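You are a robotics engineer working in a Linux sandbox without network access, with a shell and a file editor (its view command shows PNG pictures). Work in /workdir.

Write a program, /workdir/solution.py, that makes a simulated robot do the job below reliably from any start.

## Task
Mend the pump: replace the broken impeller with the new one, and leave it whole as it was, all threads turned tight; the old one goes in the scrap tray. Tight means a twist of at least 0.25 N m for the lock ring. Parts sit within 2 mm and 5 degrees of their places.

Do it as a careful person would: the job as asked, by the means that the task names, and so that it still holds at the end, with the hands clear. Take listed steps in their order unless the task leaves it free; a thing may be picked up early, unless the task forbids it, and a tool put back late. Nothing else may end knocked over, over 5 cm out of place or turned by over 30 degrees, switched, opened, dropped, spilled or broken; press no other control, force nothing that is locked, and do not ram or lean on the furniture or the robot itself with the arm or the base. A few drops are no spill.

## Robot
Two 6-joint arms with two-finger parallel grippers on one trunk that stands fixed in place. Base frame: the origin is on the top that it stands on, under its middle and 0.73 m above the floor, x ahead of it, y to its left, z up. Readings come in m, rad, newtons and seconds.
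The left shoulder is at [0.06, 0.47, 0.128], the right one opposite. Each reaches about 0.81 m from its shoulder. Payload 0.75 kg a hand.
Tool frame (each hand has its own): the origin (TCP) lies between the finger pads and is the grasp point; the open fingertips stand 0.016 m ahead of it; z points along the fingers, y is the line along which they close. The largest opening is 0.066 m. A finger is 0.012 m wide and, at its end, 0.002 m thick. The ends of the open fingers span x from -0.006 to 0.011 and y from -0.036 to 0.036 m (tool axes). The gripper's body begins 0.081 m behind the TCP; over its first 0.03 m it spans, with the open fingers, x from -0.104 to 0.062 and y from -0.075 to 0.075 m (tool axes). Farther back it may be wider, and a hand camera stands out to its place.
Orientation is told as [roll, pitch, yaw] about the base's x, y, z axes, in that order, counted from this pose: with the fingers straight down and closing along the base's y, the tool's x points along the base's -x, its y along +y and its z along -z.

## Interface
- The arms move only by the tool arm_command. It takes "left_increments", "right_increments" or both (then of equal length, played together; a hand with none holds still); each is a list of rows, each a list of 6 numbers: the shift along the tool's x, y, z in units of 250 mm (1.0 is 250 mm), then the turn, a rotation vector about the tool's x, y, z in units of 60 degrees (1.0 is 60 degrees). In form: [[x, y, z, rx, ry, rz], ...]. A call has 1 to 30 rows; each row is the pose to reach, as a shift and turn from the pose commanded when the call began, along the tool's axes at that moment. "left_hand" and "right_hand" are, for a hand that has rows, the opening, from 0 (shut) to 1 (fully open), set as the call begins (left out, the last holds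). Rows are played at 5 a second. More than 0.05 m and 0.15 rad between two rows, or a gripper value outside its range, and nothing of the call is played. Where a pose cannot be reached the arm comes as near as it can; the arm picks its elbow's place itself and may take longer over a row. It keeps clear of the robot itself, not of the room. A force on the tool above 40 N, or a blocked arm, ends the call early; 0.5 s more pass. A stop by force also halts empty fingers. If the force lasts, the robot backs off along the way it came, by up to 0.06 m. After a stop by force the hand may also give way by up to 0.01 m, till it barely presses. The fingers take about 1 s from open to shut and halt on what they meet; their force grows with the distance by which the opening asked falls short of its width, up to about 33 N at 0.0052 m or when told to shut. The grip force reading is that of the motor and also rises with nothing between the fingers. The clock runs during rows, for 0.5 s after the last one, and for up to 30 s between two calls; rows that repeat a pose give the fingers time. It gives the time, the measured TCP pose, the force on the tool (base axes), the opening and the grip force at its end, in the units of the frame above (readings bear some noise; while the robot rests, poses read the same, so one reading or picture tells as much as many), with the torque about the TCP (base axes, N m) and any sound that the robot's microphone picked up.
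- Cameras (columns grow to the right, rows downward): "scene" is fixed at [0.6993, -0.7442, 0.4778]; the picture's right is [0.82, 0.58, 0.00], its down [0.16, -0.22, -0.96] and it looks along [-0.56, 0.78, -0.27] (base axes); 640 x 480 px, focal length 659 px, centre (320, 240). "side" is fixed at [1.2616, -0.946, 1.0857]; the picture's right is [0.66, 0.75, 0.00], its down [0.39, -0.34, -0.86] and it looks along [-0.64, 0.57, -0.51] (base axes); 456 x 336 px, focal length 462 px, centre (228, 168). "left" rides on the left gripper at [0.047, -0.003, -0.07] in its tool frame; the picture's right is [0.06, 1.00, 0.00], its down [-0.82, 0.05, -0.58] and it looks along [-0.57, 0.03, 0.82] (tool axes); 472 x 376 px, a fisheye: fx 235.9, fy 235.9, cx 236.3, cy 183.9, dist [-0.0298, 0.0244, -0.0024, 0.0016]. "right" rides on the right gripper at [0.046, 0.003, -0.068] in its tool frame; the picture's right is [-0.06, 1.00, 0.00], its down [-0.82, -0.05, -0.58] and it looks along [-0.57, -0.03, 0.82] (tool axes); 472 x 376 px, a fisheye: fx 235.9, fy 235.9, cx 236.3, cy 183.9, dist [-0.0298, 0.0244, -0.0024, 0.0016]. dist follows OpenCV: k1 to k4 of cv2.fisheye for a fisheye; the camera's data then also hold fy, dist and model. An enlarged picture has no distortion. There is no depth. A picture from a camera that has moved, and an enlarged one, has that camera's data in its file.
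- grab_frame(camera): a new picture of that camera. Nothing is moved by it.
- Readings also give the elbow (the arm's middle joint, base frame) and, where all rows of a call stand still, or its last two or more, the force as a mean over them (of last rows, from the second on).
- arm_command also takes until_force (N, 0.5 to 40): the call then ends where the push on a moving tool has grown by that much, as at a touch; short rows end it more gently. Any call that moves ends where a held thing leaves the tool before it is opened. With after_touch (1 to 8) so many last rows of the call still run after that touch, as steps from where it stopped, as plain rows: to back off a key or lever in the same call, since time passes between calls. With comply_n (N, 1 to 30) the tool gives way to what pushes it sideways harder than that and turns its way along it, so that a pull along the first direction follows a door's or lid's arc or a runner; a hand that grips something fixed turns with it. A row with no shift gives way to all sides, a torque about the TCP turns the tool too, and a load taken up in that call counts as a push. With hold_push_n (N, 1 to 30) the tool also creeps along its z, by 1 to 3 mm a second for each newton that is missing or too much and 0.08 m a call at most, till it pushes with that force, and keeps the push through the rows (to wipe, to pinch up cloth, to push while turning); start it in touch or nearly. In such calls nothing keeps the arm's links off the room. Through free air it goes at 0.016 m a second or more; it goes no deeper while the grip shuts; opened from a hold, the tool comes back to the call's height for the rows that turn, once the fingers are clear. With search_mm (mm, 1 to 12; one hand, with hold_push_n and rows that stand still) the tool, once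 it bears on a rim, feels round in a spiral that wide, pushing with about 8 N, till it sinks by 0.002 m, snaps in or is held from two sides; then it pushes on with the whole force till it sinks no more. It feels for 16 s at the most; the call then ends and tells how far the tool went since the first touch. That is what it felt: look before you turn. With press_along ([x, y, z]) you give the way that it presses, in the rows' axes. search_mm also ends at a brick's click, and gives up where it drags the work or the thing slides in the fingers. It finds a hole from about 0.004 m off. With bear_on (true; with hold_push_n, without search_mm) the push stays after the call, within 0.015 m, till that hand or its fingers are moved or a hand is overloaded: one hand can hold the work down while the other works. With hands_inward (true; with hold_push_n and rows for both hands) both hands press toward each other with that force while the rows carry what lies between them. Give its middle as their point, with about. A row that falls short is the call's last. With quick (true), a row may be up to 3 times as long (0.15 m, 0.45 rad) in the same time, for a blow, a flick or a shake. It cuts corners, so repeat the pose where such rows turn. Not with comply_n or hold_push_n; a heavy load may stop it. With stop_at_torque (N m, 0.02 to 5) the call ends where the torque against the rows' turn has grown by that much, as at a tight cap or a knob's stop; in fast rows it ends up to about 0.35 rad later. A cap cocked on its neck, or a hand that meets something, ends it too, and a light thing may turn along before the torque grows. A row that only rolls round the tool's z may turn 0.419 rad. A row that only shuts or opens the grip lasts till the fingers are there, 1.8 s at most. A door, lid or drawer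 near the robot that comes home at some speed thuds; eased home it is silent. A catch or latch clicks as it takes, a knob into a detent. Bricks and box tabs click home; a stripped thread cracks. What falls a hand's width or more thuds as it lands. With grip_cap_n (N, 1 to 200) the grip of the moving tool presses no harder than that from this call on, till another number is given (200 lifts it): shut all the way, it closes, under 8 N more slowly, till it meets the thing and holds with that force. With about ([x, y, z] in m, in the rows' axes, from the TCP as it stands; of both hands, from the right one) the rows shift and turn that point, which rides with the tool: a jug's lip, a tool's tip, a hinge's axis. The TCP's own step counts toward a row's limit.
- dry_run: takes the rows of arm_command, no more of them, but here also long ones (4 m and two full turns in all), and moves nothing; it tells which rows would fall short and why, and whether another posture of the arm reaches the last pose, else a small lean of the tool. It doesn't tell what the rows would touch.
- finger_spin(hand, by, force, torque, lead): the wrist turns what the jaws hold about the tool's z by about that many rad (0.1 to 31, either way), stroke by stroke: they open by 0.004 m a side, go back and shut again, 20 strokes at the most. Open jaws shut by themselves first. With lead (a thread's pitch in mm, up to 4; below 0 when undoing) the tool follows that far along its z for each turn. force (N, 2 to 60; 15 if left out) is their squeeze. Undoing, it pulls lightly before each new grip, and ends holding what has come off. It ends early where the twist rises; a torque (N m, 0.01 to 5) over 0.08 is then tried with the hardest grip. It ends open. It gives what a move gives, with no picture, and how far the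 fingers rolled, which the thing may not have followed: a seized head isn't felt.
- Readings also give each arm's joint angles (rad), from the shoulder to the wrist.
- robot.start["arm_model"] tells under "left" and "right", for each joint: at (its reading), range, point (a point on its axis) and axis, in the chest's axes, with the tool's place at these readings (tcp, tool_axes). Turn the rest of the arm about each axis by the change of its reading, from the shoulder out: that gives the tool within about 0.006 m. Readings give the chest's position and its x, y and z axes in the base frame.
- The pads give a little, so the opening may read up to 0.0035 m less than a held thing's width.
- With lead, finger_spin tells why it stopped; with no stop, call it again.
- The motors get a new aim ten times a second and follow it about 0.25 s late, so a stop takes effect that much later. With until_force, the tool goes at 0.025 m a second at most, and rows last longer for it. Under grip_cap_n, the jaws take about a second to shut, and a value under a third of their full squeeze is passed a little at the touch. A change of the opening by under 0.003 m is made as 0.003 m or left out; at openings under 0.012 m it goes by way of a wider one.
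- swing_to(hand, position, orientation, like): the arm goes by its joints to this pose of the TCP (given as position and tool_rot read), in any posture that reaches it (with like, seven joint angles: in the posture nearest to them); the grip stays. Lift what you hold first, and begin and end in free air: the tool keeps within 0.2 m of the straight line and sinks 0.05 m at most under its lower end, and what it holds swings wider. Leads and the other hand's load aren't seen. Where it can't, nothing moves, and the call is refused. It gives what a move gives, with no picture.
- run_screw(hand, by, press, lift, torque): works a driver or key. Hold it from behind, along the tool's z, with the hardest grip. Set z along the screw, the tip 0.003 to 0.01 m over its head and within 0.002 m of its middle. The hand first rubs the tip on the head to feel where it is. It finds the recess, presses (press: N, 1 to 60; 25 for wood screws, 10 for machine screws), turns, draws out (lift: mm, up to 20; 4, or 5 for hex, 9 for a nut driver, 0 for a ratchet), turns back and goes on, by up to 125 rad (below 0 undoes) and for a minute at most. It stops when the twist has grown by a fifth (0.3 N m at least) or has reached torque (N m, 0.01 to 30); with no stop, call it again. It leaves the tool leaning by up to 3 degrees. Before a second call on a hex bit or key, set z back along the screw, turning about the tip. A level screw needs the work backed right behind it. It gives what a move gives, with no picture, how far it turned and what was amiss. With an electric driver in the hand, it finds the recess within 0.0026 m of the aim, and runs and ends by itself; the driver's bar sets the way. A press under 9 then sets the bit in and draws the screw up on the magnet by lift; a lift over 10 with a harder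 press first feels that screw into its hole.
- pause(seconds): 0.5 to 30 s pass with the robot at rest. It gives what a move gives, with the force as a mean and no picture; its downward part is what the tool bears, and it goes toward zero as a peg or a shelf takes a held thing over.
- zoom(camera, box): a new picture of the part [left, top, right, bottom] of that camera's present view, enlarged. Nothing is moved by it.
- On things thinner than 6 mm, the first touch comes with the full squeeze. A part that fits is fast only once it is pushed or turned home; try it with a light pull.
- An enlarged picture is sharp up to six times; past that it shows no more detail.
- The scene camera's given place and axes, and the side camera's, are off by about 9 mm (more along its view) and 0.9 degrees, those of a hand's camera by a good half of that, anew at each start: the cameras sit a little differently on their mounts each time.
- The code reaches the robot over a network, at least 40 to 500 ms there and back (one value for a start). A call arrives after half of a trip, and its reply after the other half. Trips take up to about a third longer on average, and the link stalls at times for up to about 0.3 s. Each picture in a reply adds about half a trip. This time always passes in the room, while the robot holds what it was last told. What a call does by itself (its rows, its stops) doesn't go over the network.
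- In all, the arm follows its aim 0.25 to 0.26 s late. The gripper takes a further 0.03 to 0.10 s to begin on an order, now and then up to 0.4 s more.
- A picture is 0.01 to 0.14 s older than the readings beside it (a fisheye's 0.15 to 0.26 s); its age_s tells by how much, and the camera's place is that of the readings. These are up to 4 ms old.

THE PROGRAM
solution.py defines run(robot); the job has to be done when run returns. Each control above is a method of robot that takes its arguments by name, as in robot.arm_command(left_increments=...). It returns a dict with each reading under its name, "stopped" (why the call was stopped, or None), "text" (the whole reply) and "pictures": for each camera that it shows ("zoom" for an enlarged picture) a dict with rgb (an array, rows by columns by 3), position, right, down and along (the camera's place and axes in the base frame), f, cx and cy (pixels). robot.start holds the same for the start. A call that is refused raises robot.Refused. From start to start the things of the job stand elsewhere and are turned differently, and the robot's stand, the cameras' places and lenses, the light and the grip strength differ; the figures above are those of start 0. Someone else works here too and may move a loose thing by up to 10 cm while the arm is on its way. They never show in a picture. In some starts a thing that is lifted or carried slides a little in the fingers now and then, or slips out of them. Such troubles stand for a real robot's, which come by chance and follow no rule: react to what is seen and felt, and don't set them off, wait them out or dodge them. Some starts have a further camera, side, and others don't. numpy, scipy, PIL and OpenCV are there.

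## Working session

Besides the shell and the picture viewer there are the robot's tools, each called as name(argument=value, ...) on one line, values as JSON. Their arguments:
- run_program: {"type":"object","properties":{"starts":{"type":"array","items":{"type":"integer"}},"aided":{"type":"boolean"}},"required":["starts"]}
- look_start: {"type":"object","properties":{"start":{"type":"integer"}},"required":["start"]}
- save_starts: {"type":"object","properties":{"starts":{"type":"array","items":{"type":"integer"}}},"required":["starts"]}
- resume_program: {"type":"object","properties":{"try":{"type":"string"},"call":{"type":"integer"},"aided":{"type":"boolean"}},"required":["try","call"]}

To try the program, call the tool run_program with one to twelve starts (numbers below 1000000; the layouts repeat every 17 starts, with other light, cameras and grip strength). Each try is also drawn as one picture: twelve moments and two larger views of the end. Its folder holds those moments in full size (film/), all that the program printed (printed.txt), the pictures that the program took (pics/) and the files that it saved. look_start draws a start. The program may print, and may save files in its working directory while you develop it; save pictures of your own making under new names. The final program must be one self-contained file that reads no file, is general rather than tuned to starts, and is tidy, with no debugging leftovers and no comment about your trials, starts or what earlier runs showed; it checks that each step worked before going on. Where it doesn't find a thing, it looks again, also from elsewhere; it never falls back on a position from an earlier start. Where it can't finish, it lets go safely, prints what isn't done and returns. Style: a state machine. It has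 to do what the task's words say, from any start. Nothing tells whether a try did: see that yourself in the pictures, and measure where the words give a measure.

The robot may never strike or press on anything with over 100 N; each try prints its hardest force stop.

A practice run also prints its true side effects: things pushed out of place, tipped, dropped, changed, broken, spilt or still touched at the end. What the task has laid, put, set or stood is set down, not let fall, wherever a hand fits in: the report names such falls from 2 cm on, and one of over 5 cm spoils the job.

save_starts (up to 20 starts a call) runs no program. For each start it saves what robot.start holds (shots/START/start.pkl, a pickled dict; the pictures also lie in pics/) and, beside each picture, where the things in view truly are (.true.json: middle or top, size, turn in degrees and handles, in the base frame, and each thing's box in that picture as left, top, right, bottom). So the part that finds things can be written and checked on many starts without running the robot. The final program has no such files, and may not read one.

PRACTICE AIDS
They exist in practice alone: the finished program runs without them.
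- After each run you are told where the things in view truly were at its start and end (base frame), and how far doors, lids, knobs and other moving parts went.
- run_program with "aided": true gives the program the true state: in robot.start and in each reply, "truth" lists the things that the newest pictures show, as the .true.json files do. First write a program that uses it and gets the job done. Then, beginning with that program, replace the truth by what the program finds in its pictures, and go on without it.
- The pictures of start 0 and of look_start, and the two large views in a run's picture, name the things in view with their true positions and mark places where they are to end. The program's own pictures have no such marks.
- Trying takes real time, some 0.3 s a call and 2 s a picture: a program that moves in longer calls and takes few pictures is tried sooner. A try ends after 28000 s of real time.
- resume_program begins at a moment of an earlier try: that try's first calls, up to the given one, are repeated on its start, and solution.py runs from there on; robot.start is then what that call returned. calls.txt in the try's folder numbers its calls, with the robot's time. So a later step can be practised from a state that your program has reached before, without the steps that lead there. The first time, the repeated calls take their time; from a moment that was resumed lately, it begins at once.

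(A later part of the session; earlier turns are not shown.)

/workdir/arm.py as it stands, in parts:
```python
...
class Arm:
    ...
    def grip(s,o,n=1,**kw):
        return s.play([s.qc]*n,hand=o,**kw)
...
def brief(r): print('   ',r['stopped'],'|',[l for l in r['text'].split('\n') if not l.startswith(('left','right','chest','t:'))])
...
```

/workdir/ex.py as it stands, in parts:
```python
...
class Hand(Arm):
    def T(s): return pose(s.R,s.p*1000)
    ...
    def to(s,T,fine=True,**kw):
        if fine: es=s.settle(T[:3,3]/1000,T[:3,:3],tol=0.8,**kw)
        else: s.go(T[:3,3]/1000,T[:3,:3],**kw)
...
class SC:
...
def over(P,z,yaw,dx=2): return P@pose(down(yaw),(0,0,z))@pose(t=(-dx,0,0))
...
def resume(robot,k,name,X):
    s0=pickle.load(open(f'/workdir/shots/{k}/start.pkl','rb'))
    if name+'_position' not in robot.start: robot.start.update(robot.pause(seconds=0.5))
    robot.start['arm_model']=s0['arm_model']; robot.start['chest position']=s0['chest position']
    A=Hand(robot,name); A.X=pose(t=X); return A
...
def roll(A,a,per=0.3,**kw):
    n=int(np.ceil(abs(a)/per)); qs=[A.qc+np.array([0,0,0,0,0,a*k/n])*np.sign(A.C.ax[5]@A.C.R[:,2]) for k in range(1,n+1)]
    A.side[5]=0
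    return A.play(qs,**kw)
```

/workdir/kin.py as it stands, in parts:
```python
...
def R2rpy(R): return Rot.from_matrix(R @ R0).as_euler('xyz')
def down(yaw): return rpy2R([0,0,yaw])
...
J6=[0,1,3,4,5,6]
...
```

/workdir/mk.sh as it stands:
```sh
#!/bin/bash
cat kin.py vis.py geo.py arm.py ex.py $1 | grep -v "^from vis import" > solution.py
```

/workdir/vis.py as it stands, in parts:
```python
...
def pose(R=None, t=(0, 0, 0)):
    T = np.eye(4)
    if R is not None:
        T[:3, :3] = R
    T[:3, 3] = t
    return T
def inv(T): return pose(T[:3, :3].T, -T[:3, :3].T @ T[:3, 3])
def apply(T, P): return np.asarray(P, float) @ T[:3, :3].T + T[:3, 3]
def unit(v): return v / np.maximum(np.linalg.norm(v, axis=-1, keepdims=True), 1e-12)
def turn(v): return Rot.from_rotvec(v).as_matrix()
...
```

```bash
cd /workdir
grep -v "^     [a-z]" runs/011_start0/printed.txt | cut -c1-200 | head -40; grep "lock ring" runs/011_start0/printed.txt runs/009_start0/printed.txt runs/010_start0/printed.txt; sed -n 405,425p runs/020_start0/calls.txt | tr '\n' ';'
```

```text
(array([188.5,  45.8,  -2.4]), array([ 0.08, -2.15, -1.41])) 0.7618107795715332
in tool [-1.1 -0.   9.6  1. ] (array([187.3,  45.9,  -1.4]), array([ 0.14, -2.1 , -1.53])) 0.6534959673881531
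gripped t 49.1 p [184.5  46.5  90.4] rpy [   0.5    1.8 -155.1] w 0.0588 gf 33.1 f [-0.6 -0.3 -0.1] m [-0.35 -0.27 -0.01] stop None
turned t 51.7 p [185.8  46.7  91.5] rpy [ 0.1 -1.9  4.5] w 0.0588 gf 32.8 f [-0.9  1.2  0.5] m [-0.38 -0.02 -0.11] stop None
    None | []
open t 53.0 p [185.5  46.4  91.8] rpy [ 0.  -1.8  5.1] w 0.066 gf 0.0 f [ 1.   0.9 -1.2] m [ 0.01 -0.06 -0.06] stop None
in tool [-1.5 -1.1 11.6  1. ] (array([187.1,  45.7,  -1.2]), array([ 0.15, -2.11, -2.65])) 0.697620689868927
gripped t 56.7 p [184.9  46.4  92.4] rpy [   0.5    1.7 -154.9] w 0.0588 gf 33.0 f [-0.7  0.4  0.2] m [-0.24 -0.21  0.  ] stop None
turned t 59.3 p [185.2  46.8  93.1] rpy [ 0.1 -1.8  4.8] w 0.0588 gf 33.2 f [0.2 0.7 3.9] m [-0.11  0.19 -0.04] stop None
    None | []
open t 60.5 p [185.1  45.9  93.3] rpy [-0.2 -1.8  5.2] w 0.066 gf 0.0 f [ 0.2  0.7 -1.8] m [ 0.08 -0.03 -0.01] stop None
in tool [-1.1 -0.8 12.9  1. ] (array([187.4,  45.8,  -1.2]), array([ 0.15, -2.13, -2.2 ])) 0.6521475911140442
gripped t 64.8 p [184.6  46.2  93.9] rpy [   0.6    1.6 -154.7] w 0.0588 gf 33.2 f [-2.   5.6  0. ] m [-0.3   0.    0.08] stop None
turned t 67.4 p [185.5  46.9  94.7] rpy [ 0.  -1.9  4.8] w 0.0588 gf 32.6 f [0.9 3.5 5.6] m [-0.22  0.11 -0.05] stop None
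    None | []
open t 68.6 p [185.6  45.5  94.7] rpy [-0.4 -1.9  5.5] w 0.066 gf 0.0 f [ 0.7 -1.7 -1. ] m [ 0.17 -0.01 -0.03] stop None
in tool [-1.2 -1.4 14.9  1. ] (array([187.6,  45.6,  -1.6]), array([ 0.15, -2.11, -2.24])) 0.5999552607536316
gripped t 72.9 p [184.5  45.9  95.1] rpy [   0.8    1.7 -155. ] w 0.0588 gf 32.9 f [ 0.6  0.7 -1.2] m [ 0.22  0.27 -0.02] stop None
turned t 75.5 p [186.2  46.3  96.1] rpy [-0.1 -2.   4.5] w 0.0588 gf 32.6 f [-1.6  6.2  3.9] m [-0.12 -0.02 -0.09] stop None
    None | []
open t 76.7 p [186.5  44.3  96.1] rpy [-0.8 -2.1  5.5] w 0.066 gf 0.0 f [ 1.2 -2.4  1.1] m [0.04 0.04 0.02] stop None
in tool [-0.4 -1.6 15.6  1. ] (array([188.4,  45.9,  -1.3]), array([ 0.2 , -2.24, -2.8 ])) 0.5787109732627869
gripped t 81.0 p [184.1  45.8  95.7] rpy [   0.9    1.7 -154.9] w 0.0581 gf 33.0 f [-1.4  3.8 -0.8] m [-0.11  0.01  0.03] stop None
turned t 83.6 p [186.8  46.4  96.9] rpy [-0.2 -2.2  4.5] w 0.0581 gf 33.0 f [-0.2  4.1  5.4] m [ 0.18  0.03 -0.05] stop None
    None | []
open t 84.8 p [185.8  45.9  97.2] rpy [-0.4 -1.9  5.1] w 0.066 gf 0.0 f [-0.3  4.  -1.5] m [ 0.16 -0.05 -0.02] stop None
in tool [-0.8 -2.1 17.   1. ] (array([188. ,  45.5,  -1.5]), array([ 0.14, -2.14, -2.31])) 0.5713731050491333
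gripped t 88.6 p [185.   45.6  97. ] rpy [   1.     1.5 -154.9] w 0.0578 gf 32.8 f [-1.1  6.6  0.1] m [-0.32  0.04  0.01] stop None
turned t 91.2 p [186.6  45.8  98.2] rpy [-0.5 -2.3  4.7] w 0.0578 gf 33.3 f [0.4 2.  6.2] m [-0.04 -0.07  0.01] stop None
    None | []
open t 92.5 p [186.   44.4  98. ] rpy [-0.9 -2.   5.4] w 0.066 gf 0.1 f [ 0.6 -1.2  0.1] m [ 0.2  -0.03 -0.03] stop None
runs/011_start0/printed.txt:     lock ring [0.185, 0.05, 0.083] [0.06, 0.06, 0.03] -110.0 0 [0.068, 0.098]
runs/011_start0/printed.txt:     lock ring [0.185, 0.05, 0.085] [0.06, 0.06, 0.03] 50.0 0 [0.07, 0.1]
runs/011_start0/printed.txt:     lock ring [0.185, 0.05, 0.086] [0.06, 0.06, 0.03] -151.0 0 [0.071, 0.101]
runs/011_start0/printed.txt:     lock ring [0.185, 0.05, 0.087] [0.06, 0.06, 0.03] 10.0 0 [0.072, 0.102]
runs/011_start0/printed.txt:     lock ring [0.185, 0.05, 0.089] [0.06, 0.06, 0.03] 172.0 0 [0.074, 0.104]
runs/011_start0/printed.txt:     lock ring [0.186, 0.049, 0.089] [0.06, 0.06, 0.03] -28.0 0 [0.074, 0.104]
runs/009_start0/printed.txt:     lock ring [0.185, 0.05, 0.083] [0.06, 0.06, 0.03] -100.0 0 [0.068, 0.098]
runs/009_start0/printed.txt:     lock ring [0.185, 0.05, 0.083] [0.06, 0.06, 0.03] -100.0 0 [0.068, 0.098]
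runs/010_start0/printed.txt:     lock ring [0.179, 0.045, 0.084] [0.06, 0.06, 0.03] 4.0 0 [0.069, 0.099]
405 401.0 s arm_command;406 406.1 s arm_command;407 406.2 s zoom;408 406.4 s zoom;409 408.9 s arm_command;410 410.3 s arm_command;411 411.5 s arm_command;412 412.3 s arm_command;413 413.2 s arm_command;414 414.0 s arm_command;415 414.1 s zoom;416 417.0 s arm_command;417 417.1 s zoom;418 419.2 s arm_command;419 419.3 s zoom;420 421.6 s arm_command;421 422.5 s arm_command;422 423.3 s arm_command;423 424.1 s arm_command;424 424.2 s zoom;425 427.1 s arm_command;
```

```bash
cd /workdir && cat > e17.py <<'E'
def run(robot):
    A=resume(robot,0,'left',(3.8,0.3,-10)); sc=SC(robot,0); yaw=-1.28
    P=pose(turn(np.radians([0.0,-1.7,-1.7])),(189.0,46,-2))
    def tr(tag):
        r=robot.zoom(camera='scene',box=[300,250,400,350]); d={t['name']:t for t in r['truth']}
        print(tag,'f',A.f,'m',A.m,'p',(A.p*1000).round(1),'yaw',round(np.degrees(R2rpy(A.R)[2]),1),A.r['stopped'],*[(k[-5:],(np.array(d[k]['centre'])*1000-[186,49.3,0]).round(1).tolist(),d[k]['yaw']) for k in ('pump cover','lock ring','pump body') if k in d])
    A.grip(1,n=2); tr('open')
    A.to(over(P,140,yaw+1.4,0),fine=False); A.to(over(P,130,yaw+1.4,0)); A.to(over(P,97,yaw+1.4,0),step=0.004)
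    for k in range(4):
        A.grip(0,n=2); tr('grip')
        r=roll(A,2.8,stop_at_torque=0.3); tr('turned'); brief(r)
        A.grip(1,n=2); roll(A,-2.8,0.4); A.to(over(P,96-k*1.3,yaw+1.4,0))
    A.grip(0,n=2); tr('grip')
    for k in range(18):
        r=roll(A,0.25); tr(f'{k}'); brief(r)
        if abs(A.m[2])>0.5: break
        if k==11: A.grip(1,n=2); roll(A,-3,0.4); A.grip(0,n=2)
E
./mk.sh e17.py
```

```text
(no output)
```

resume_program(try="runs/020_start0", call=419, aided=true)

```text
start 0: the program ran to its end; ended at 504 s after 89 calls; force stops 0; side effects: dp lock is still touched; picture: runs/021_start0/film.png
truly, at the start (base frame, m): new impeller middle [0.167, -0.095, 0.041], turned 113.0 degrees; pump cover middle [0.185, 0.05, 0.105], turned 90.0 degrees; slip ring middle [0.185, 0.05, 0.09], turned 90.0 degrees; lock ring middle [0.185, 0.05, 0.082], turned 90.0 degrees; inlet strainer middle [0.185, 0.05, 0.133], turned 90.0 degrees; scrap tray top [0.151, 0.262, 0.004], turned 66.0 degrees; scrap tray middle [0.151, 0.262, 0.018], turned 66.0 degrees; pump body middle [0.185, 0.05, 0.038], turned 90.0 degrees; pump parts board middle [0.13, -0.212, 0.019], turned 95.0 degrees
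truly, at the end (base frame, m): new impeller middle [0.189, 0.05, 0.056], turned 108.0 degrees; wear plate middle [0.188, 0.051, 0.08], turned 94.0 degrees; sealing ring middle [0.188, 0.05, 0.081], turned 97.0 degrees; pump cover middle [0.188, 0.051, 0.105], turned 88.0 degrees; slip ring middle [0.188, 0.05, 0.091], turned 88.0 degrees; lock ring middle [0.188, 0.05, 0.082], turned 157.0 degrees; inlet strainer middle [0.188, 0.051, 0.133], turned 88.0 degrees; broken impeller middle [0.157, 0.259, 0.036], turned 93.0 degrees; scrap tray top [0.151, 0.262, 0.004], turned 66.0 degrees; pump body middle [0.188, 0.05, 0.038], turned 87.0 degrees; scrap tray middle [0.151, 0.262, 0.018], turned 66.0 degrees; pump parts board middle [0.13, -0.212, 0.019], turned 95.0 degrees; pump leaflet middle [-0.182, 0.064, 0.133], turned 97.0 degrees
 [2.0, 1.7, 105.0], 89.0) (' ring', [2.0, 1.7, 84.0], -32.0) (' body', [2.0, 1.7, 38.0], 87.0)
    None | []
6 f [-3.   3.3  0.5] m [ 0.15 -0.57  0.04] p [187.7  47.   89.9] yaw -94.9 None ('cover', [2.0, 1.7, 105.0], 89.0) (' ring', [2.0, 1.7, 84.0], -46.0) (' body', [2.0, 1.7, 38.0], 87.0)
    None | []
7 f [-2.7  1.7  1.1] m [ 0.07 -0.61  0.04] p [187.7  47.   89.8] yaw -109.3 None ('cover', [2.0, 1.7, 105.0], 89.0) (' ring', [2.0, 1.7, 84.0], -60.0) (' body', [2.0, 1.7, 38.0], 87.0)
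    None | []
8 f [-3.4  7.1  0.2] m [-0.19 -0.53  0.06] p [187.8  47.   89.7] yaw -123.6 None ('cover', [2.0, 1.7, 105.0], 89.0) (' ring', [2.0, 0.7, 83.0], -74.0) (' body', [2.0, 0.7, 38.0], 87.0)
    None | []
9 f [-2.4  4.2 -0.2] m [-0.21 -0.54  0.01] p [187.7  47.   89.6] yaw -137.6 None ('cover', [2.0, 1.7, 105.0], 89.0) (' ring', [2.0, 0.7, 83.0], -88.0) (' body', [2.0, 0.7, 38.0], 87.0)
    None | []
10 f [-1.1  5.1  0.6] m [-0.25 -0.38  0.01] p [187.6  47.   89.4] yaw -152.2 None ('cover', [2.0, 1.7, 105.0], 88.0) (' ring', [2.0, 0.7, 83.0], -103.0) (' body', [2.0, 1.7, 38.0], 87.0)
    None | []
11 f [-2.9  5.3 -0.2] m [-0.33 -0.24  0.03] p [187.5  47.2  89.1] yaw -166.2 None ('cover', [2.0, 1.7, 105.0], 88.0) (' ring', [2.0, 0.7, 83.0], -117.0) (' body', [2.0, 1.7, 38.0], 87.0)
    None | []
12 f [0.  6.5 0.1] m [-0.38 -0.03  0.06] p [188.5  46.9  89.1] yaw -8.6 None ('cover', [2.0, 1.7, 105.0], 88.0) (' ring', [2.0, 0.7, 83.0], -131.0) (' body', [2.0, 0.7, 38.0], 87.0)
    None | []
13 f [-0.9  4.7  0.7] m [ 0.17 -0.31  0.07] p [188.5  46.9  89. ] yaw -23.1 None ('cover', [2.0, 1.7, 105.0], 88.0) (' ring', [2.0, 0.7, 83.0], -146.0) (' body', [2.0, 0.7, 38.0], 87.0)
    None | []
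14 f [-0.9  5.7 -0.5] m [ 0.13 -0.34  0.05] p [188.4  46.8  88.9] yaw -37.2 None ('cover', [2.0, 1.7, 105.0], 88.0) (' ring', [2.0, 0.7, 83.0], -160.0) (' body', [2.0, 0.7, 38.0], 87.0)
    None | []
15 f [-2.5  5.2  0.5] m [ 0.45 -0.55  0.06] p [188.4  46.8  88.8] yaw -51.6 None ('cover', [2.0, 1.7, 105.0], 88.0) (' ring', [2.0, 0.7, 82.0], -174.0) (' body', [2.0, 0.7, 38.0], 87.0)
    None | []
16 f [-3.2  4.8 -0.3] m [ 0.21 -0.51  0.06] p [188.5  46.5  88.6] yaw -66.1 None ('cover', [2.0, 1.7, 105.0], 88.0) (' ring', [2.0, 0.7, 82.0], 172.0) (' body', [2.0, 0.7, 38.0], 87.0)
    None | []
17 f [-1.7  6.4  1. ] m [ 0.09 -0.6   0.05] p [188.5  46.5  88.5] yaw -80.2 None ('cover', [2.0, 1.7, 105.0], 88.0) (' ring', [2.0, 0.7, 82.0], 157.0) (' body', [2.0, 0.7, 38.0], 87.0)
    None | []
```

```bash
cd /workdir; cat runs/021_start0/printed.txt | cut -c1-260; tail -1 runs/021_start0/calls.txt
```

```text
open f [-1.1  1.1 -0.6] m [-0.16 -0.07  0.  ] p [187.3  43.7 146.5] yaw -74.8 None ('cover', [0.0, 1.7, 105.0], 91.0) (' ring', [0.0, 0.7, 89.0], -27.0) (' body', [0.0, 0.7, 38.0], 90.0)
grip f [ 0.2 -1.6  0.7] m [0.   0.03 0.03] p [186.   45.9  94.5] yaw 4.6 None ('cover', [0.0, 0.7, 105.0], 91.0) (' ring', [0.0, -0.3, 90.0], -27.0) (' body', [0.0, 0.7, 38.0], 90.0)
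turned f [ 2.3 -3.8 -4.7] m [0.13 0.09 0.08] p [186.4  46.4  93.7] yaw -155.0 None ('cover', [1.0, 0.7, 106.0], 90.0) (' ring', [1.0, 0.7, 89.0], 173.0) (' body', [1.0, 0.7, 38.0], 88.0)
    None | []
grip f [0.  1.5 8.2] m [ 0.32  0.3  -0.04] p [186.1  47.   93.7] yaw 4.7 None ('cover', [1.0, 1.7, 105.0], 90.0) (' ring', [1.0, 0.7, 88.0], 173.0) (' body', [1.0, 0.7, 38.0], 88.0)
turned f [0.1 3.7 0.1] m [-0.57 -0.41  0.05] p [187.3  47.1  92. ] yaw -155.4 None ('cover', [1.0, 1.7, 105.0], 90.0) (' ring', [1.0, 0.7, 87.0], 13.0) (' body', [1.0, 0.7, 38.0], 88.0)
    None | []
grip f [-0.3 -0.3 -2.9] m [ 0.01 -0.09 -0.07] p [186.1  47.   92. ] yaw 5.3 None ('cover', [1.0, 1.7, 105.0], 90.0) (' ring', [1.0, 0.7, 87.0], 13.0) (' body', [1.0, 0.7, 38.0], 88.0)
turned f [ 1.2  0.8 -5.4] m [ 0.22 -0.09  0.04] p [187.9  47.8  91.5] yaw -154.3 None ('cover', [1.0, 1.7, 105.0], 89.0) (' ring', [1.0, 1.7, 86.0], -146.0) (' body', [1.0, 1.7, 38.0], 87.0)
    None | []
grip f [-1.6  1.3  8.1] m [ 0.34 -0.05  0.05] p [186.2  47.9  90.8] yaw 5.3 None ('cover', [1.0, 2.7, 105.0], 89.0) (' ring', [1.0, 1.7, 86.0], -146.0) (' body', [1.0, 1.7, 38.0], 87.0)
turned f [1.3 0.8 2.5] m [ 0.01 -0.23  0.  ] p [187.7  48.3  89.3] yaw -154.5 None ('cover', [1.0, 2.7, 105.0], 89.0) (' ring', [1.0, 1.7, 84.0], 55.0) (' body', [1.0, 1.7, 38.0], 87.0)
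    None | []
grip f [-3.7  6.8  4.6] m [-0.27  0.   -0.02] p [187.9  47.3  90.4] yaw 5.2 None ('cover', [1.0, 1.7, 105.0], 89.0) (' ring', [2.0, 1.7, 84.0], 54.0) (' body', [2.0, 1.7, 38.0], 87.0)
0 f [-2.7  8.   1. ] m [ 0.16 -0.07  0.05] p [187.9  47.3  90.3] yaw -8.5 None ('cover', [1.0, 1.7, 105.0], 89.0) (' ring', [2.0, 1.7, 84.0], 41.0) (' body', [2.0, 1.7, 38.0], 87.0)
    None | []
1 f [-2.9  5.7  0.1] m [ 0.56 -0.15  0.07] p [187.9  47.2  90.2] yaw -22.8 None ('cover', [1.0, 1.7, 105.0], 89.0) (' ring', [2.0, 1.7, 84.0], 26.0) (' body', [2.0, 1.7, 38.0], 87.0)
    None | []
2 f [-3.1  8.5  0.4] m [ 0.17 -0.07  0.04] p [187.9  47.2  90.1] yaw -37.2 None ('cover', [1.0, 1.7, 105.0], 89.0) (' ring', [2.0, 1.7, 84.0], 12.0) (' body', [2.0, 1.7, 38.0], 87.0)
    None | []
3 f [-2.6  2.1  1.2] m [ 0.53 -0.45  0.08] p [187.8  47.1  90. ] yaw -52.0 None ('cover', [1.0, 1.7, 105.0], 89.0) (' ring', [2.0, 1.7, 84.0], -3.0) (' body', [2.0, 1.7, 38.0], 87.0)
    None | []
4 f [-2.7  1.3  1.3] m [ 0.44 -0.56  0.04] p [187.8  47.1  89.9] yaw -66.1 None ('cover', [2.0, 1.7, 105.0], 89.0) (' ring', [2.0, 1.7, 84.0], -17.0) (' body', [2.0, 1.7, 38.0], 87.0)
    None | []
5 f [-3.1  7.3 -0.6] m [ 0.23 -0.55  0.04] p [187.7  47.1  89.9] yaw -80.8 None ('cover', [2.0, 1.7, 105.0], 89.0) (' ring', [2.0, 1.7, 84.0], -32.0) (' body', [2.0, 1.7, 38.0], 87.0)
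    None | []
6 f [-3.   3.3  0.5] m [ 0.15 -0.57  0.04] p [187.7  47.   89.9] yaw -94.9 None ('cover', [2.0, 1.7, 105.0], 89.0) (' ring', [2.0, 1.7, 84.0], -46.0) (' body', [2.0, 1.7, 38.0], 87.0)
    None | []
7 f [-2.7  1.7  1.1] m [ 0.07 -0.61  0.04] p [187.7  47.   89.8] yaw -109.3 None ('cover', [2.0, 1.7, 105.0], 89.0) (' ring', [2.0, 1.7, 84.0], -60.0) (' body', [2.0, 1.7, 38.0], 87.0)
    None | []
8 f [-3.4  7.1  0.2] m [-0.19 -0.53  0.06] p [187.8  47.   89.7] yaw -123.6 None ('cover', [2.0, 1.7, 105.0], 89.0) (' ring', [2.0, 0.7, 83.0], -74.0) (' body', [2.0, 0.7, 38.0], 87.0)
    None | []
9 f [-2.4  4.2 -0.2] m [-0.21 -0.54  0.01] p [187.7  47.   89.6] yaw -137.6 None ('cover', [2.0, 1.7, 105.0], 89.0) (' ring', [2.0, 0.7, 83.0], -88.0) (' body', [2.0, 0.7, 38.0], 87.0)
    None | []
10 f [-1.1  5.1  0.6] m [-0.25 -0.38  0.01] p [187.6  47.   89.4] yaw -152.2 None ('cover', [2.0, 1.7, 105.0], 88.0) (' ring', [2.0, 0.7, 83.0], -103.0) (' body', [2.0, 1.7, 38.0], 87.0)
    None | []
11 f [-2.9  5.3 -0.2] m [-0.33 -0.24  0.03] p [187.5  47.2  89.1] yaw -166.2 None ('cover', [2.0, 1.7, 105.0], 88.0) (' ring', [2.0, 0.7, 83.0], -117.0) (' body', [2.0, 1.7, 38.0], 87.0)
    None | []
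12 f [0.  6.5 0.1] m [-0.38 -0.03  0.06] p [188.5  46.9  89.1] yaw -8.6 None ('cover', [2.0, 1.7, 105.0], 88.0) (' ring', [2.0, 0.7, 83.0], -131.0) (' body', [2.0, 0.7, 38.0], 87.0)
    None | []
13 f [-0.9  4.7  0.7] m [ 0.17 -0.31  0.07] p [188.5  46.9  89. ] yaw -23.1 None ('cover', [2.0, 1.7, 105.0], 88.0) (' ring', [2.0, 0.7, 83.0], -146.0) (' body', [2.0, 0.7, 38.0], 87.0)
    None | []
14 f [-0.9  5.7 -0.5] m [ 0.13 -0.34  0.05] p [188.4  46.8  88.9] yaw -37.2 None ('cover', [2.0, 1.7, 105.0], 88.0) (' ring', [2.0, 0.7, 83.0], -160.0) (' body', [2.0, 0.7, 38.0], 87.0)
    None | []
15 f [-2.5  5.2  0.5] m [ 0.45 -0.55  0.06] p [188.4  46.8  88.8] yaw -51.6 None ('cover', [2.0, 1.7, 105.0], 88.0) (' ring', [2.0, 0.7, 82.0], -174.0) (' body', [2.0, 0.7, 38.0], 87.0)
    None | []
16 f [-3.2  4.8 -0.3] m [ 0.21 -0.51  0.06] p [188.5  46.5  88.6] yaw -66.1 None ('cover', [2.0, 1.7, 105.0], 88.0) (' ring', [2.0, 0.7, 82.0], 172.0) (' body', [2.0, 0.7, 38.0], 87.0)
    None | []
17 f [-1.7  6.4  1. ] m [ 0.09 -0.6   0.05] p [188.5  46.5  88.5] yaw -80.2 None ('cover', [2.0, 1.7, 105.0], 88.0) (' ring', [2.0, 0.7, 82.0], 157.0) (' body', [2.0, 0.7, 38.0], 87.0)
    None | []
508 503.6 s zoom
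```

```bash
cd /workdir && cat > e18.py <<'E'
def run(robot):
    A=resume(robot,0,'left',(3.8,0.3,-10)); sc=SC(robot,0); yaw=-1.28
    def tr(tag):
        r=robot.zoom(camera='scene',box=[300,250,400,350]); d={t['name']:t for t in r['truth']}
        print(tag,'fz',A.f[2],'mz',A.m[2],'yaw',round(np.degrees(R2rpy(A.R)[2]),1),'lag',round((A.qc[5]-A.q[5])*1000),A.r['stopped'],*[(k[-5:],d[k]['yaw']) for k in ('lock ring','pump body') if k in d],d['pump body']['centre'][:2],[l for l in A.r['text'].split('\n') if 'ound' in l])
    for k in range(17):
        r=roll(A,0.25 if k<3 else 0.06); tr(f'{k}')
        if abs(A.m[2])>0.7: break
E
./mk.sh e18.py
```

```text
(no output)
```

resume_program(try="runs/021_start0", call=508, aided=true)

```text
start 0: the program ran to its end; ended at 509 s after 10 calls; force stops 0; side effects: dp lock is still touched; picture: runs/022_start0/film.png
truly, at the start (base frame, m): new impeller middle [0.167, -0.095, 0.041], turned 113.0 degrees; pump cover middle [0.185, 0.05, 0.105], turned 90.0 degrees; slip ring middle [0.185, 0.05, 0.09], turned 90.0 degrees; lock ring middle [0.185, 0.05, 0.082], turned 90.0 degrees; inlet strainer middle [0.185, 0.05, 0.133], turned 90.0 degrees; scrap tray top [0.151, 0.262, 0.004], turned 66.0 degrees; scrap tray middle [0.151, 0.262, 0.018], turned 66.0 degrees; pump body middle [0.185, 0.05, 0.038], turned 90.0 degrees; pump parts board middle [0.13, -0.212, 0.019], turned 95.0 degrees
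truly, at the end (base frame, m): pump cover middle [0.193, 0.052, 0.105], turned 82.0 degrees; lock ring middle [0.193, 0.052, 0.082], turned 111.0 degrees; inlet strainer middle [0.193, 0.052, 0.133], turned 82.0 degrees; broken impeller middle [0.157, 0.259, 0.036], turned 93.0 degrees; scrap tray top [0.151, 0.262, 0.004], turned 66.0 degrees; pump body middle [0.193, 0.052, 0.038], turned 81.0 degrees; scrap tray middle [0.151, 0.262, 0.018], turned 66.0 degrees; pump parts board middle [0.13, -0.212, 0.019], turned 95.0 degrees; pump leaflet middle [-0.182, 0.064, 0.133], turned 97.0 degrees
0 fz 0.7 mz 0.05 yaw -94.8 lag 3 None (' ring', 143.0) (' body', 87.0) [0.188, 0.05] []
1 fz 0.7 mz 0.2 yaw -108.7 lag -5 None (' ring', 129.0) (' body', 87.0) [0.188, 0.05] []
2 fz 0.6 mz 0.49 yaw -121.5 lag -24 None (' ring', 116.0) (' body', 82.0) [0.193, 0.051] []
3 fz -0.8 mz 0.62 yaw -124.2 lag -38 None (' ring', 114.0) (' body', 82.0) [0.193, 0.052] []
4 fz 0.0 mz 0.76 yaw -126.9 lag -49 None (' ring', 111.0) (' body', 81.0) [0.193, 0.052] []
```

```bash
cd /workdir
cat > e19.py <<'E'
def run(robot):
    tr={}
    def note(r):
        for t in r.get('truth') or []:
            if 'centre' in t: tr[t['name']]=t
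    note(robot.start); log=[]
    def shot(A,tag,P=None,rad=100):
        if P is None: r=robot.grab_frame(camera=A.n); pic=r['pictures'][A.n]
        else:
            V=apply(inv(A.T()),P)-[47,0,-70]; V=np.array([[0,1,0],[-.82,0,-.57],[-.57,0,.82]])@V; d=np.linalg.norm(V)
            uv=np.array([236,184])+236*np.arccos(V[2]/d)*unit(V[:2]); h=int(min(150,236*np.arctan(rad/d)+12)); u=int(np.clip(uv[0],h,472-h)); v=int(np.clip(uv[1],h,376-h))
            r=robot.zoom(camera=A.n,box=[u-h,v-h,u+h,v+h]); pic=r['pictures']['zoom']
        note(r); log.append(dict(tag=tag,arm=A.n,pic=pic,tool=A.T(),q=A.q.copy(),qc=A.qc.copy(),raw=np.array(A.r[A.n+'_joint angles'])[J6],w=A.w*1000,truth=dict(tr)))
    def go(A,p,dyaw=0,tilt=(0,0)):
        p=np.array(p,float)/1000; sh=A.C.pt[0]; A.go(p,down(np.arctan2(p[1]-sh[1],p[0]-sh[0])+dyaw)@turn([tilt[0],tilt[1],0]),step=0.03,turn=0.12)
    L=Hand(robot,'left'); R=Hand(robot,'right')
    for A in (L,R): shot(A,'fingers',apply(A.T(),[0,0,10]),38)
    go(L,(200,230,270)); shot(L,'survey')
    P=np.array(tr['pump body']['centre'])*1000; P[2]=0; Tr=np.array(tr['scrap tray']['centre'])*1000; Tr[2]=0
    for d,dy,tl in (((0,60,240),0,(0,0)),((0,0,230),0,(0,0)),((0,0,185),0,(0,0)),((0,-40,190),0,(0,0)),((0,0,185),1.2,(0,0)),((0,0,185),-1.2,(0,0)),((0,30,190),0,(0,0.3)),((85,60,190),0,(0,0)),((85,100,110),0,(0,0)),((0,110,130),0,(0,0))):
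        go(L,P+d,dy,tl); shot(L,'pump',P+[0,0,50],95)
    go(L,Tr+[0,0,170]); shot(L,'tray',Tr,110); shot(L,'wide')
    go(L,(260,330,230)); shot(L,'wide')
    go(R,(200,-270,240)); shot(R,'survey')
    N=np.array(tr['new impeller']['centre'])*1000; N[2]=0
    for z in (180,115): go(R,N+[0,0,z]); shot(R,'new',N+[0,0,35],55)
    go(R,N+[0,0,190])
    for d,dy,tl in (((0,-80,195),0,(0,0)),((0,0,190),0,(0,0)),((50,-30,190),0,(0,0)),((0,-30,190),0,(0,0.3)),((0,-110,140),0,(0,0))):
        go(R,P+d,dy,tl); shot(R,'pump',P+[0,0,50],95)
    pickle.dump(dict(log=log,start={k:v for k,v in robot.start.items() if k!='pictures'}),open('log.pkl','wb'))
E
./mk.sh e19.py
```

```text
(no output)
```

run_program(starts=[1,3,5,8,12,15], aided=true)

```text
start 1: the program ran to its end; ended at 42 s after 46 calls; force stops 0; side effects: none; picture: runs/023_start1/film.png
truly, at the start (base frame, m): new impeller middle [0.213, -0.203, 0.041], turned -171.0 degrees; pump cover middle [0.185, 0.0, 0.105], turned 90.0 degrees; slip ring middle [0.185, 0.0, 0.09], turned 90.0 degrees; lock ring middle [0.185, 0.0, 0.082], turned 90.0 degrees; inlet strainer middle [0.185, 0.0, 0.133], turned 90.0 degrees; scrap tray top [0.175, 0.294, 0.004], turned 90.0 degrees; scrap tray middle [0.175, 0.294, 0.018], turned 90.0 degrees; pump body middle [0.185, 0.0, 0.038], turned 90.0 degrees
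truly, at the end (base frame, m): new impeller middle [0.213, -0.203, 0.041], turned -171.0 degrees; pump cover middle [0.185, 0.0, 0.105], turned 90.0 degrees; slip ring middle [0.185, 0.0, 0.09], turned 90.0 degrees; lock ring middle [0.185, 0.0, 0.082], turned 90.0 degrees; inlet strainer middle [0.185, 0.0, 0.133], turned 90.0 degrees; scrap tray top [0.175, 0.294, 0.004], turned 90.0 degrees; pump body middle [0.185, 0.0, 0.038], turned 90.0 degrees; pump parts board middle [0.078, -0.234, 0.019], turned 92.0 degrees; scrap tray middle [0.175, 0.294, 0.018], turned 90.0 degrees; pump leaflet middle [-0.201, 0.069, 0.133], turned 86.0 degrees

start 3: the program ran to its end; ended at 41 s after 46 calls; force stops 0; side effects: none; picture: runs/023_start3/film.png
truly, at the start (base frame, m): new impeller middle [0.111, -0.175, 0.041], turned -3.0 degrees; pump cover middle [0.135, 0.0, 0.105], turned 90.0 degrees; slip ring middle [0.135, 0.0, 0.09], turned 90.0 degrees; lock ring middle [0.135, 0.0, 0.082], turned 90.0 degrees; inlet strainer middle [0.135, 0.0, 0.133], turned 90.0 degrees; scrap tray top [0.032, 0.176, 0.004], turned 86.0 degrees; pump body middle [0.135, 0.0, 0.038], turned 90.0 degrees; pump parts board middle [0.082, -0.232, 0.019], turned 92.0 degrees; scrap tray middle [0.032, 0.176, 0.018], turned 86.0 degrees
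truly, at the end (base frame, m): new impeller middle [0.111, -0.175, 0.041], turned -3.0 degrees; pump cover middle [0.135, 0.0, 0.105], turned 90.0 degrees; slip ring middle [0.135, 0.0, 0.09], turned 90.0 degrees; lock ring middle [0.135, 0.0, 0.082], turned 90.0 degrees; inlet strainer middle [0.135, 0.0, 0.133], turned 90.0 degrees; scrap tray top [0.032, 0.176, 0.004], turned 86.0 degrees; pump body middle [0.135, 0.0, 0.038], turned 90.0 degrees; pump parts board middle [0.082, -0.232, 0.019], turned 92.0 degrees; scrap tray middle [0.032, 0.176, 0.018], turned 86.0 degrees; pump leaflet middle [-0.254, -0.011, 0.133], turned 103.0 degrees

start 5: the program ran to its end; ended at 51 s after 46 calls; force stops 2, the hardest at 40 N; side effects: none; picture: runs/023_start5/film.png
truly, at the start (base frame, m): new impeller middle [0.288, -0.037, 0.018], turned -45.0 degrees; pump cover middle [0.185, 0.05, 0.105], turned 90.0 degrees; slip ring middle [0.185, 0.05, 0.09], turned 90.0 degrees; lock ring middle [0.185, 0.05, 0.082], turned 90.0 degrees; inlet strainer middle [0.185, 0.05, 0.133], turned 90.0 degrees; scrap tray top [0.131, 0.282, 0.004], turned 102.0 degrees; pump body middle [0.185, 0.05, 0.038], turned 90.0 degrees; scrap tray middle [0.131, 0.282, 0.018], turned 102.0 degrees; pump parts board middle [0.123, -0.222, 0.019], turned 94.0 degrees
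truly, at the end (base frame, m): new impeller middle [0.288, -0.037, 0.018], turned -45.0 degrees; pump cover middle [0.185, 0.05, 0.105], turned 90.0 degrees; slip ring middle [0.185, 0.05, 0.09], turned 90.0 degrees; lock ring middle [0.185, 0.05, 0.082], turned 90.0 degrees; inlet strainer middle [0.185, 0.05, 0.133], turned 90.0 degrees; scrap tray top [0.131, 0.282, 0.004], turned 102.0 degrees; pump body middle [0.185, 0.05, 0.038], turned 90.0 degrees; pump parts board middle [0.123, -0.222, 0.019], turned 94.0 degrees; scrap tray middle [0.131, 0.282, 0.018], turned 102.0 degrees; pump leaflet middle [-0.186, 0.028, 0.133], turned 82.0 degrees
STOPPED stopped in row 10 (left hand): the force on the tool passed its limit at 40 N (the readings are from after the stop) (hand on the other arm); the commanded pose is now the measured one
STOPPED stopped in row 4 (left hand): the force on the tool passed its limit at 40 N (the readings are from after the stop) (hand on the other arm); the commanded pose is now the measured one

start 8: the program ran to its end; ended at 45 s after 46 calls; force stops 2, the hardest at 40 N; side effects: none; picture: runs/023_start8/film.png
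truly, at the start (base frame, m): new impeller middle [0.274, -0.194, 0.018], turned 88.0 degrees; pump cover middle [0.185, 0.05, 0.105], turned 90.0 degrees; lock ring middle [0.185, 0.05, 0.082], turned 90.0 degrees; inlet strainer middle [0.185, 0.05, 0.133], turned 90.0 degrees; scrap tray top [0.158, 0.288, 0.004], turned 112.0 degrees; pump body middle [0.185, 0.05, 0.038], turned 90.0 degrees; scrap tray middle [0.158, 0.288, 0.018], turned 112.0 degrees; pump parts board middle [0.071, -0.214, 0.019], turned 84.0 degrees
truly, at the end (base frame, m): new impeller middle [0.274, -0.194, 0.018], turned 88.0 degrees; pump cover middle [0.185, 0.05, 0.105], turned 90.0 degrees; slip ring middle [0.185, 0.05, 0.09], turned 90.0 degrees; lock ring middle [0.185, 0.05, 0.082], turned 90.0 degrees; inlet strainer middle [0.185, 0.05, 0.133], turned 90.0 degrees; scrap tray top [0.158, 0.288, 0.004], turned 112.0 degrees; pump body middle [0.185, 0.05, 0.038], turned 90.0 degrees; pump parts board middle [0.071, -0.214, 0.019], turned 84.0 degrees; scrap tray middle [0.158, 0.288, 0.018], turned 112.0 degrees; pump leaflet middle [-0.214, 0.032, 0.133], turned 89.0 degrees
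STOPPED stopped in row 10 (left hand): the force on the tool passed its limit at 40 N (the readings are from after the stop) (hand on the other arm); the commanded pose is now the measured one
STOPPED stopped in row 4 (left hand): the force on the tool passed its limit at 40 N (the readings are from after the stop) (hand on the other arm); the commanded pose is now the measured one

start 12: the program ran to its end; ended at 50 s after 46 calls; force stops 0; side effects: none; picture: runs/023_start12/film.png
truly, at the start (base frame, m): new impeller middle [0.106, -0.208, 0.041], turned -41.0 degrees; pump cover middle [0.135, 0.0, 0.105], turned 90.0 degrees; slip ring middle [0.135, 0.0, 0.09], turned 90.0 degrees; lock ring middle [0.135, 0.0, 0.082], turned 90.0 degrees; inlet strainer middle [0.135, 0.0, 0.133], turned 90.0 degrees; scrap tray top [0.09, 0.206, 0.004], turned 72.0 degrees; pump body middle [0.135, 0.0, 0.038], turned 90.0 degrees; pump parts board middle [0.084, -0.224, 0.019], turned 91.0 degrees; scrap tray middle [0.09, 0.206, 0.018], turned 72.0 degrees
truly, at the end (base frame, m): new impeller middle [0.106, -0.208, 0.041], turned -41.0 degrees; pump cover middle [0.135, 0.0, 0.105], turned 90.0 degrees; slip ring middle [0.135, 0.0, 0.09], turned 90.0 degrees; lock ring middle [0.135, 0.0, 0.082], turned 90.0 degrees; inlet strainer middle [0.135, 0.0, 0.133], turned 90.0 degrees; scrap tray top [0.09, 0.206, 0.004], turned 72.0 degrees; pump body middle [0.135, 0.0, 0.038], turned 90.0 degrees; pump parts board middle [0.084, -0.224, 0.019], turned 91.0 degrees; scrap tray middle [0.09, 0.206, 0.018], turned 72.0 degrees; pump leaflet middle [-0.231, -0.043, 0.133], turned 88.0 degrees

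start 15: the program ran to its end; ended at 52 s after 46 calls; force stops 0; side effects: none; picture: runs/023_start15/film.png
truly, at the start (base frame, m): new impeller middle [0.042, -0.093, 0.041], turned 92.0 degrees; pump cover middle [0.135, 0.05, 0.105], turned 90.0 degrees; lock ring middle [0.135, 0.05, 0.082], turned 90.0 degrees; inlet strainer middle [0.135, 0.05, 0.133], turned 90.0 degrees; scrap tray top [0.024, 0.259, 0.004], turned 105.0 degrees
truly, at the end (base frame, m): new impeller middle [0.042, -0.093, 0.041], turned 92.0 degrees; pump cover middle [0.135, 0.05, 0.105], turned 90.0 degrees; slip ring middle [0.135, 0.05, 0.09], turned 90.0 degrees; lock ring middle [0.135, 0.05, 0.082], turned 90.0 degrees; inlet strainer middle [0.135, 0.05, 0.133], turned 90.0 degrees; scrap tray top [0.024, 0.259, 0.004], turned 105.0 degrees; pump body middle [0.135, 0.05, 0.038], turned 90.0 degrees; pump parts board middle [0.014, -0.213, 0.019], turned 92.0 degrees; scrap tray middle [0.024, 0.259, 0.018], turned 105.0 degrees; pump leaflet middle [-0.249, 0.034, 0.133], turned 90.0 degrees
```

```bash
cd /workdir; ls runs | tail -7
```

```text
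022_start0
023_start1
023_start12
023_start15
023_start3
023_start5
023_start8
```

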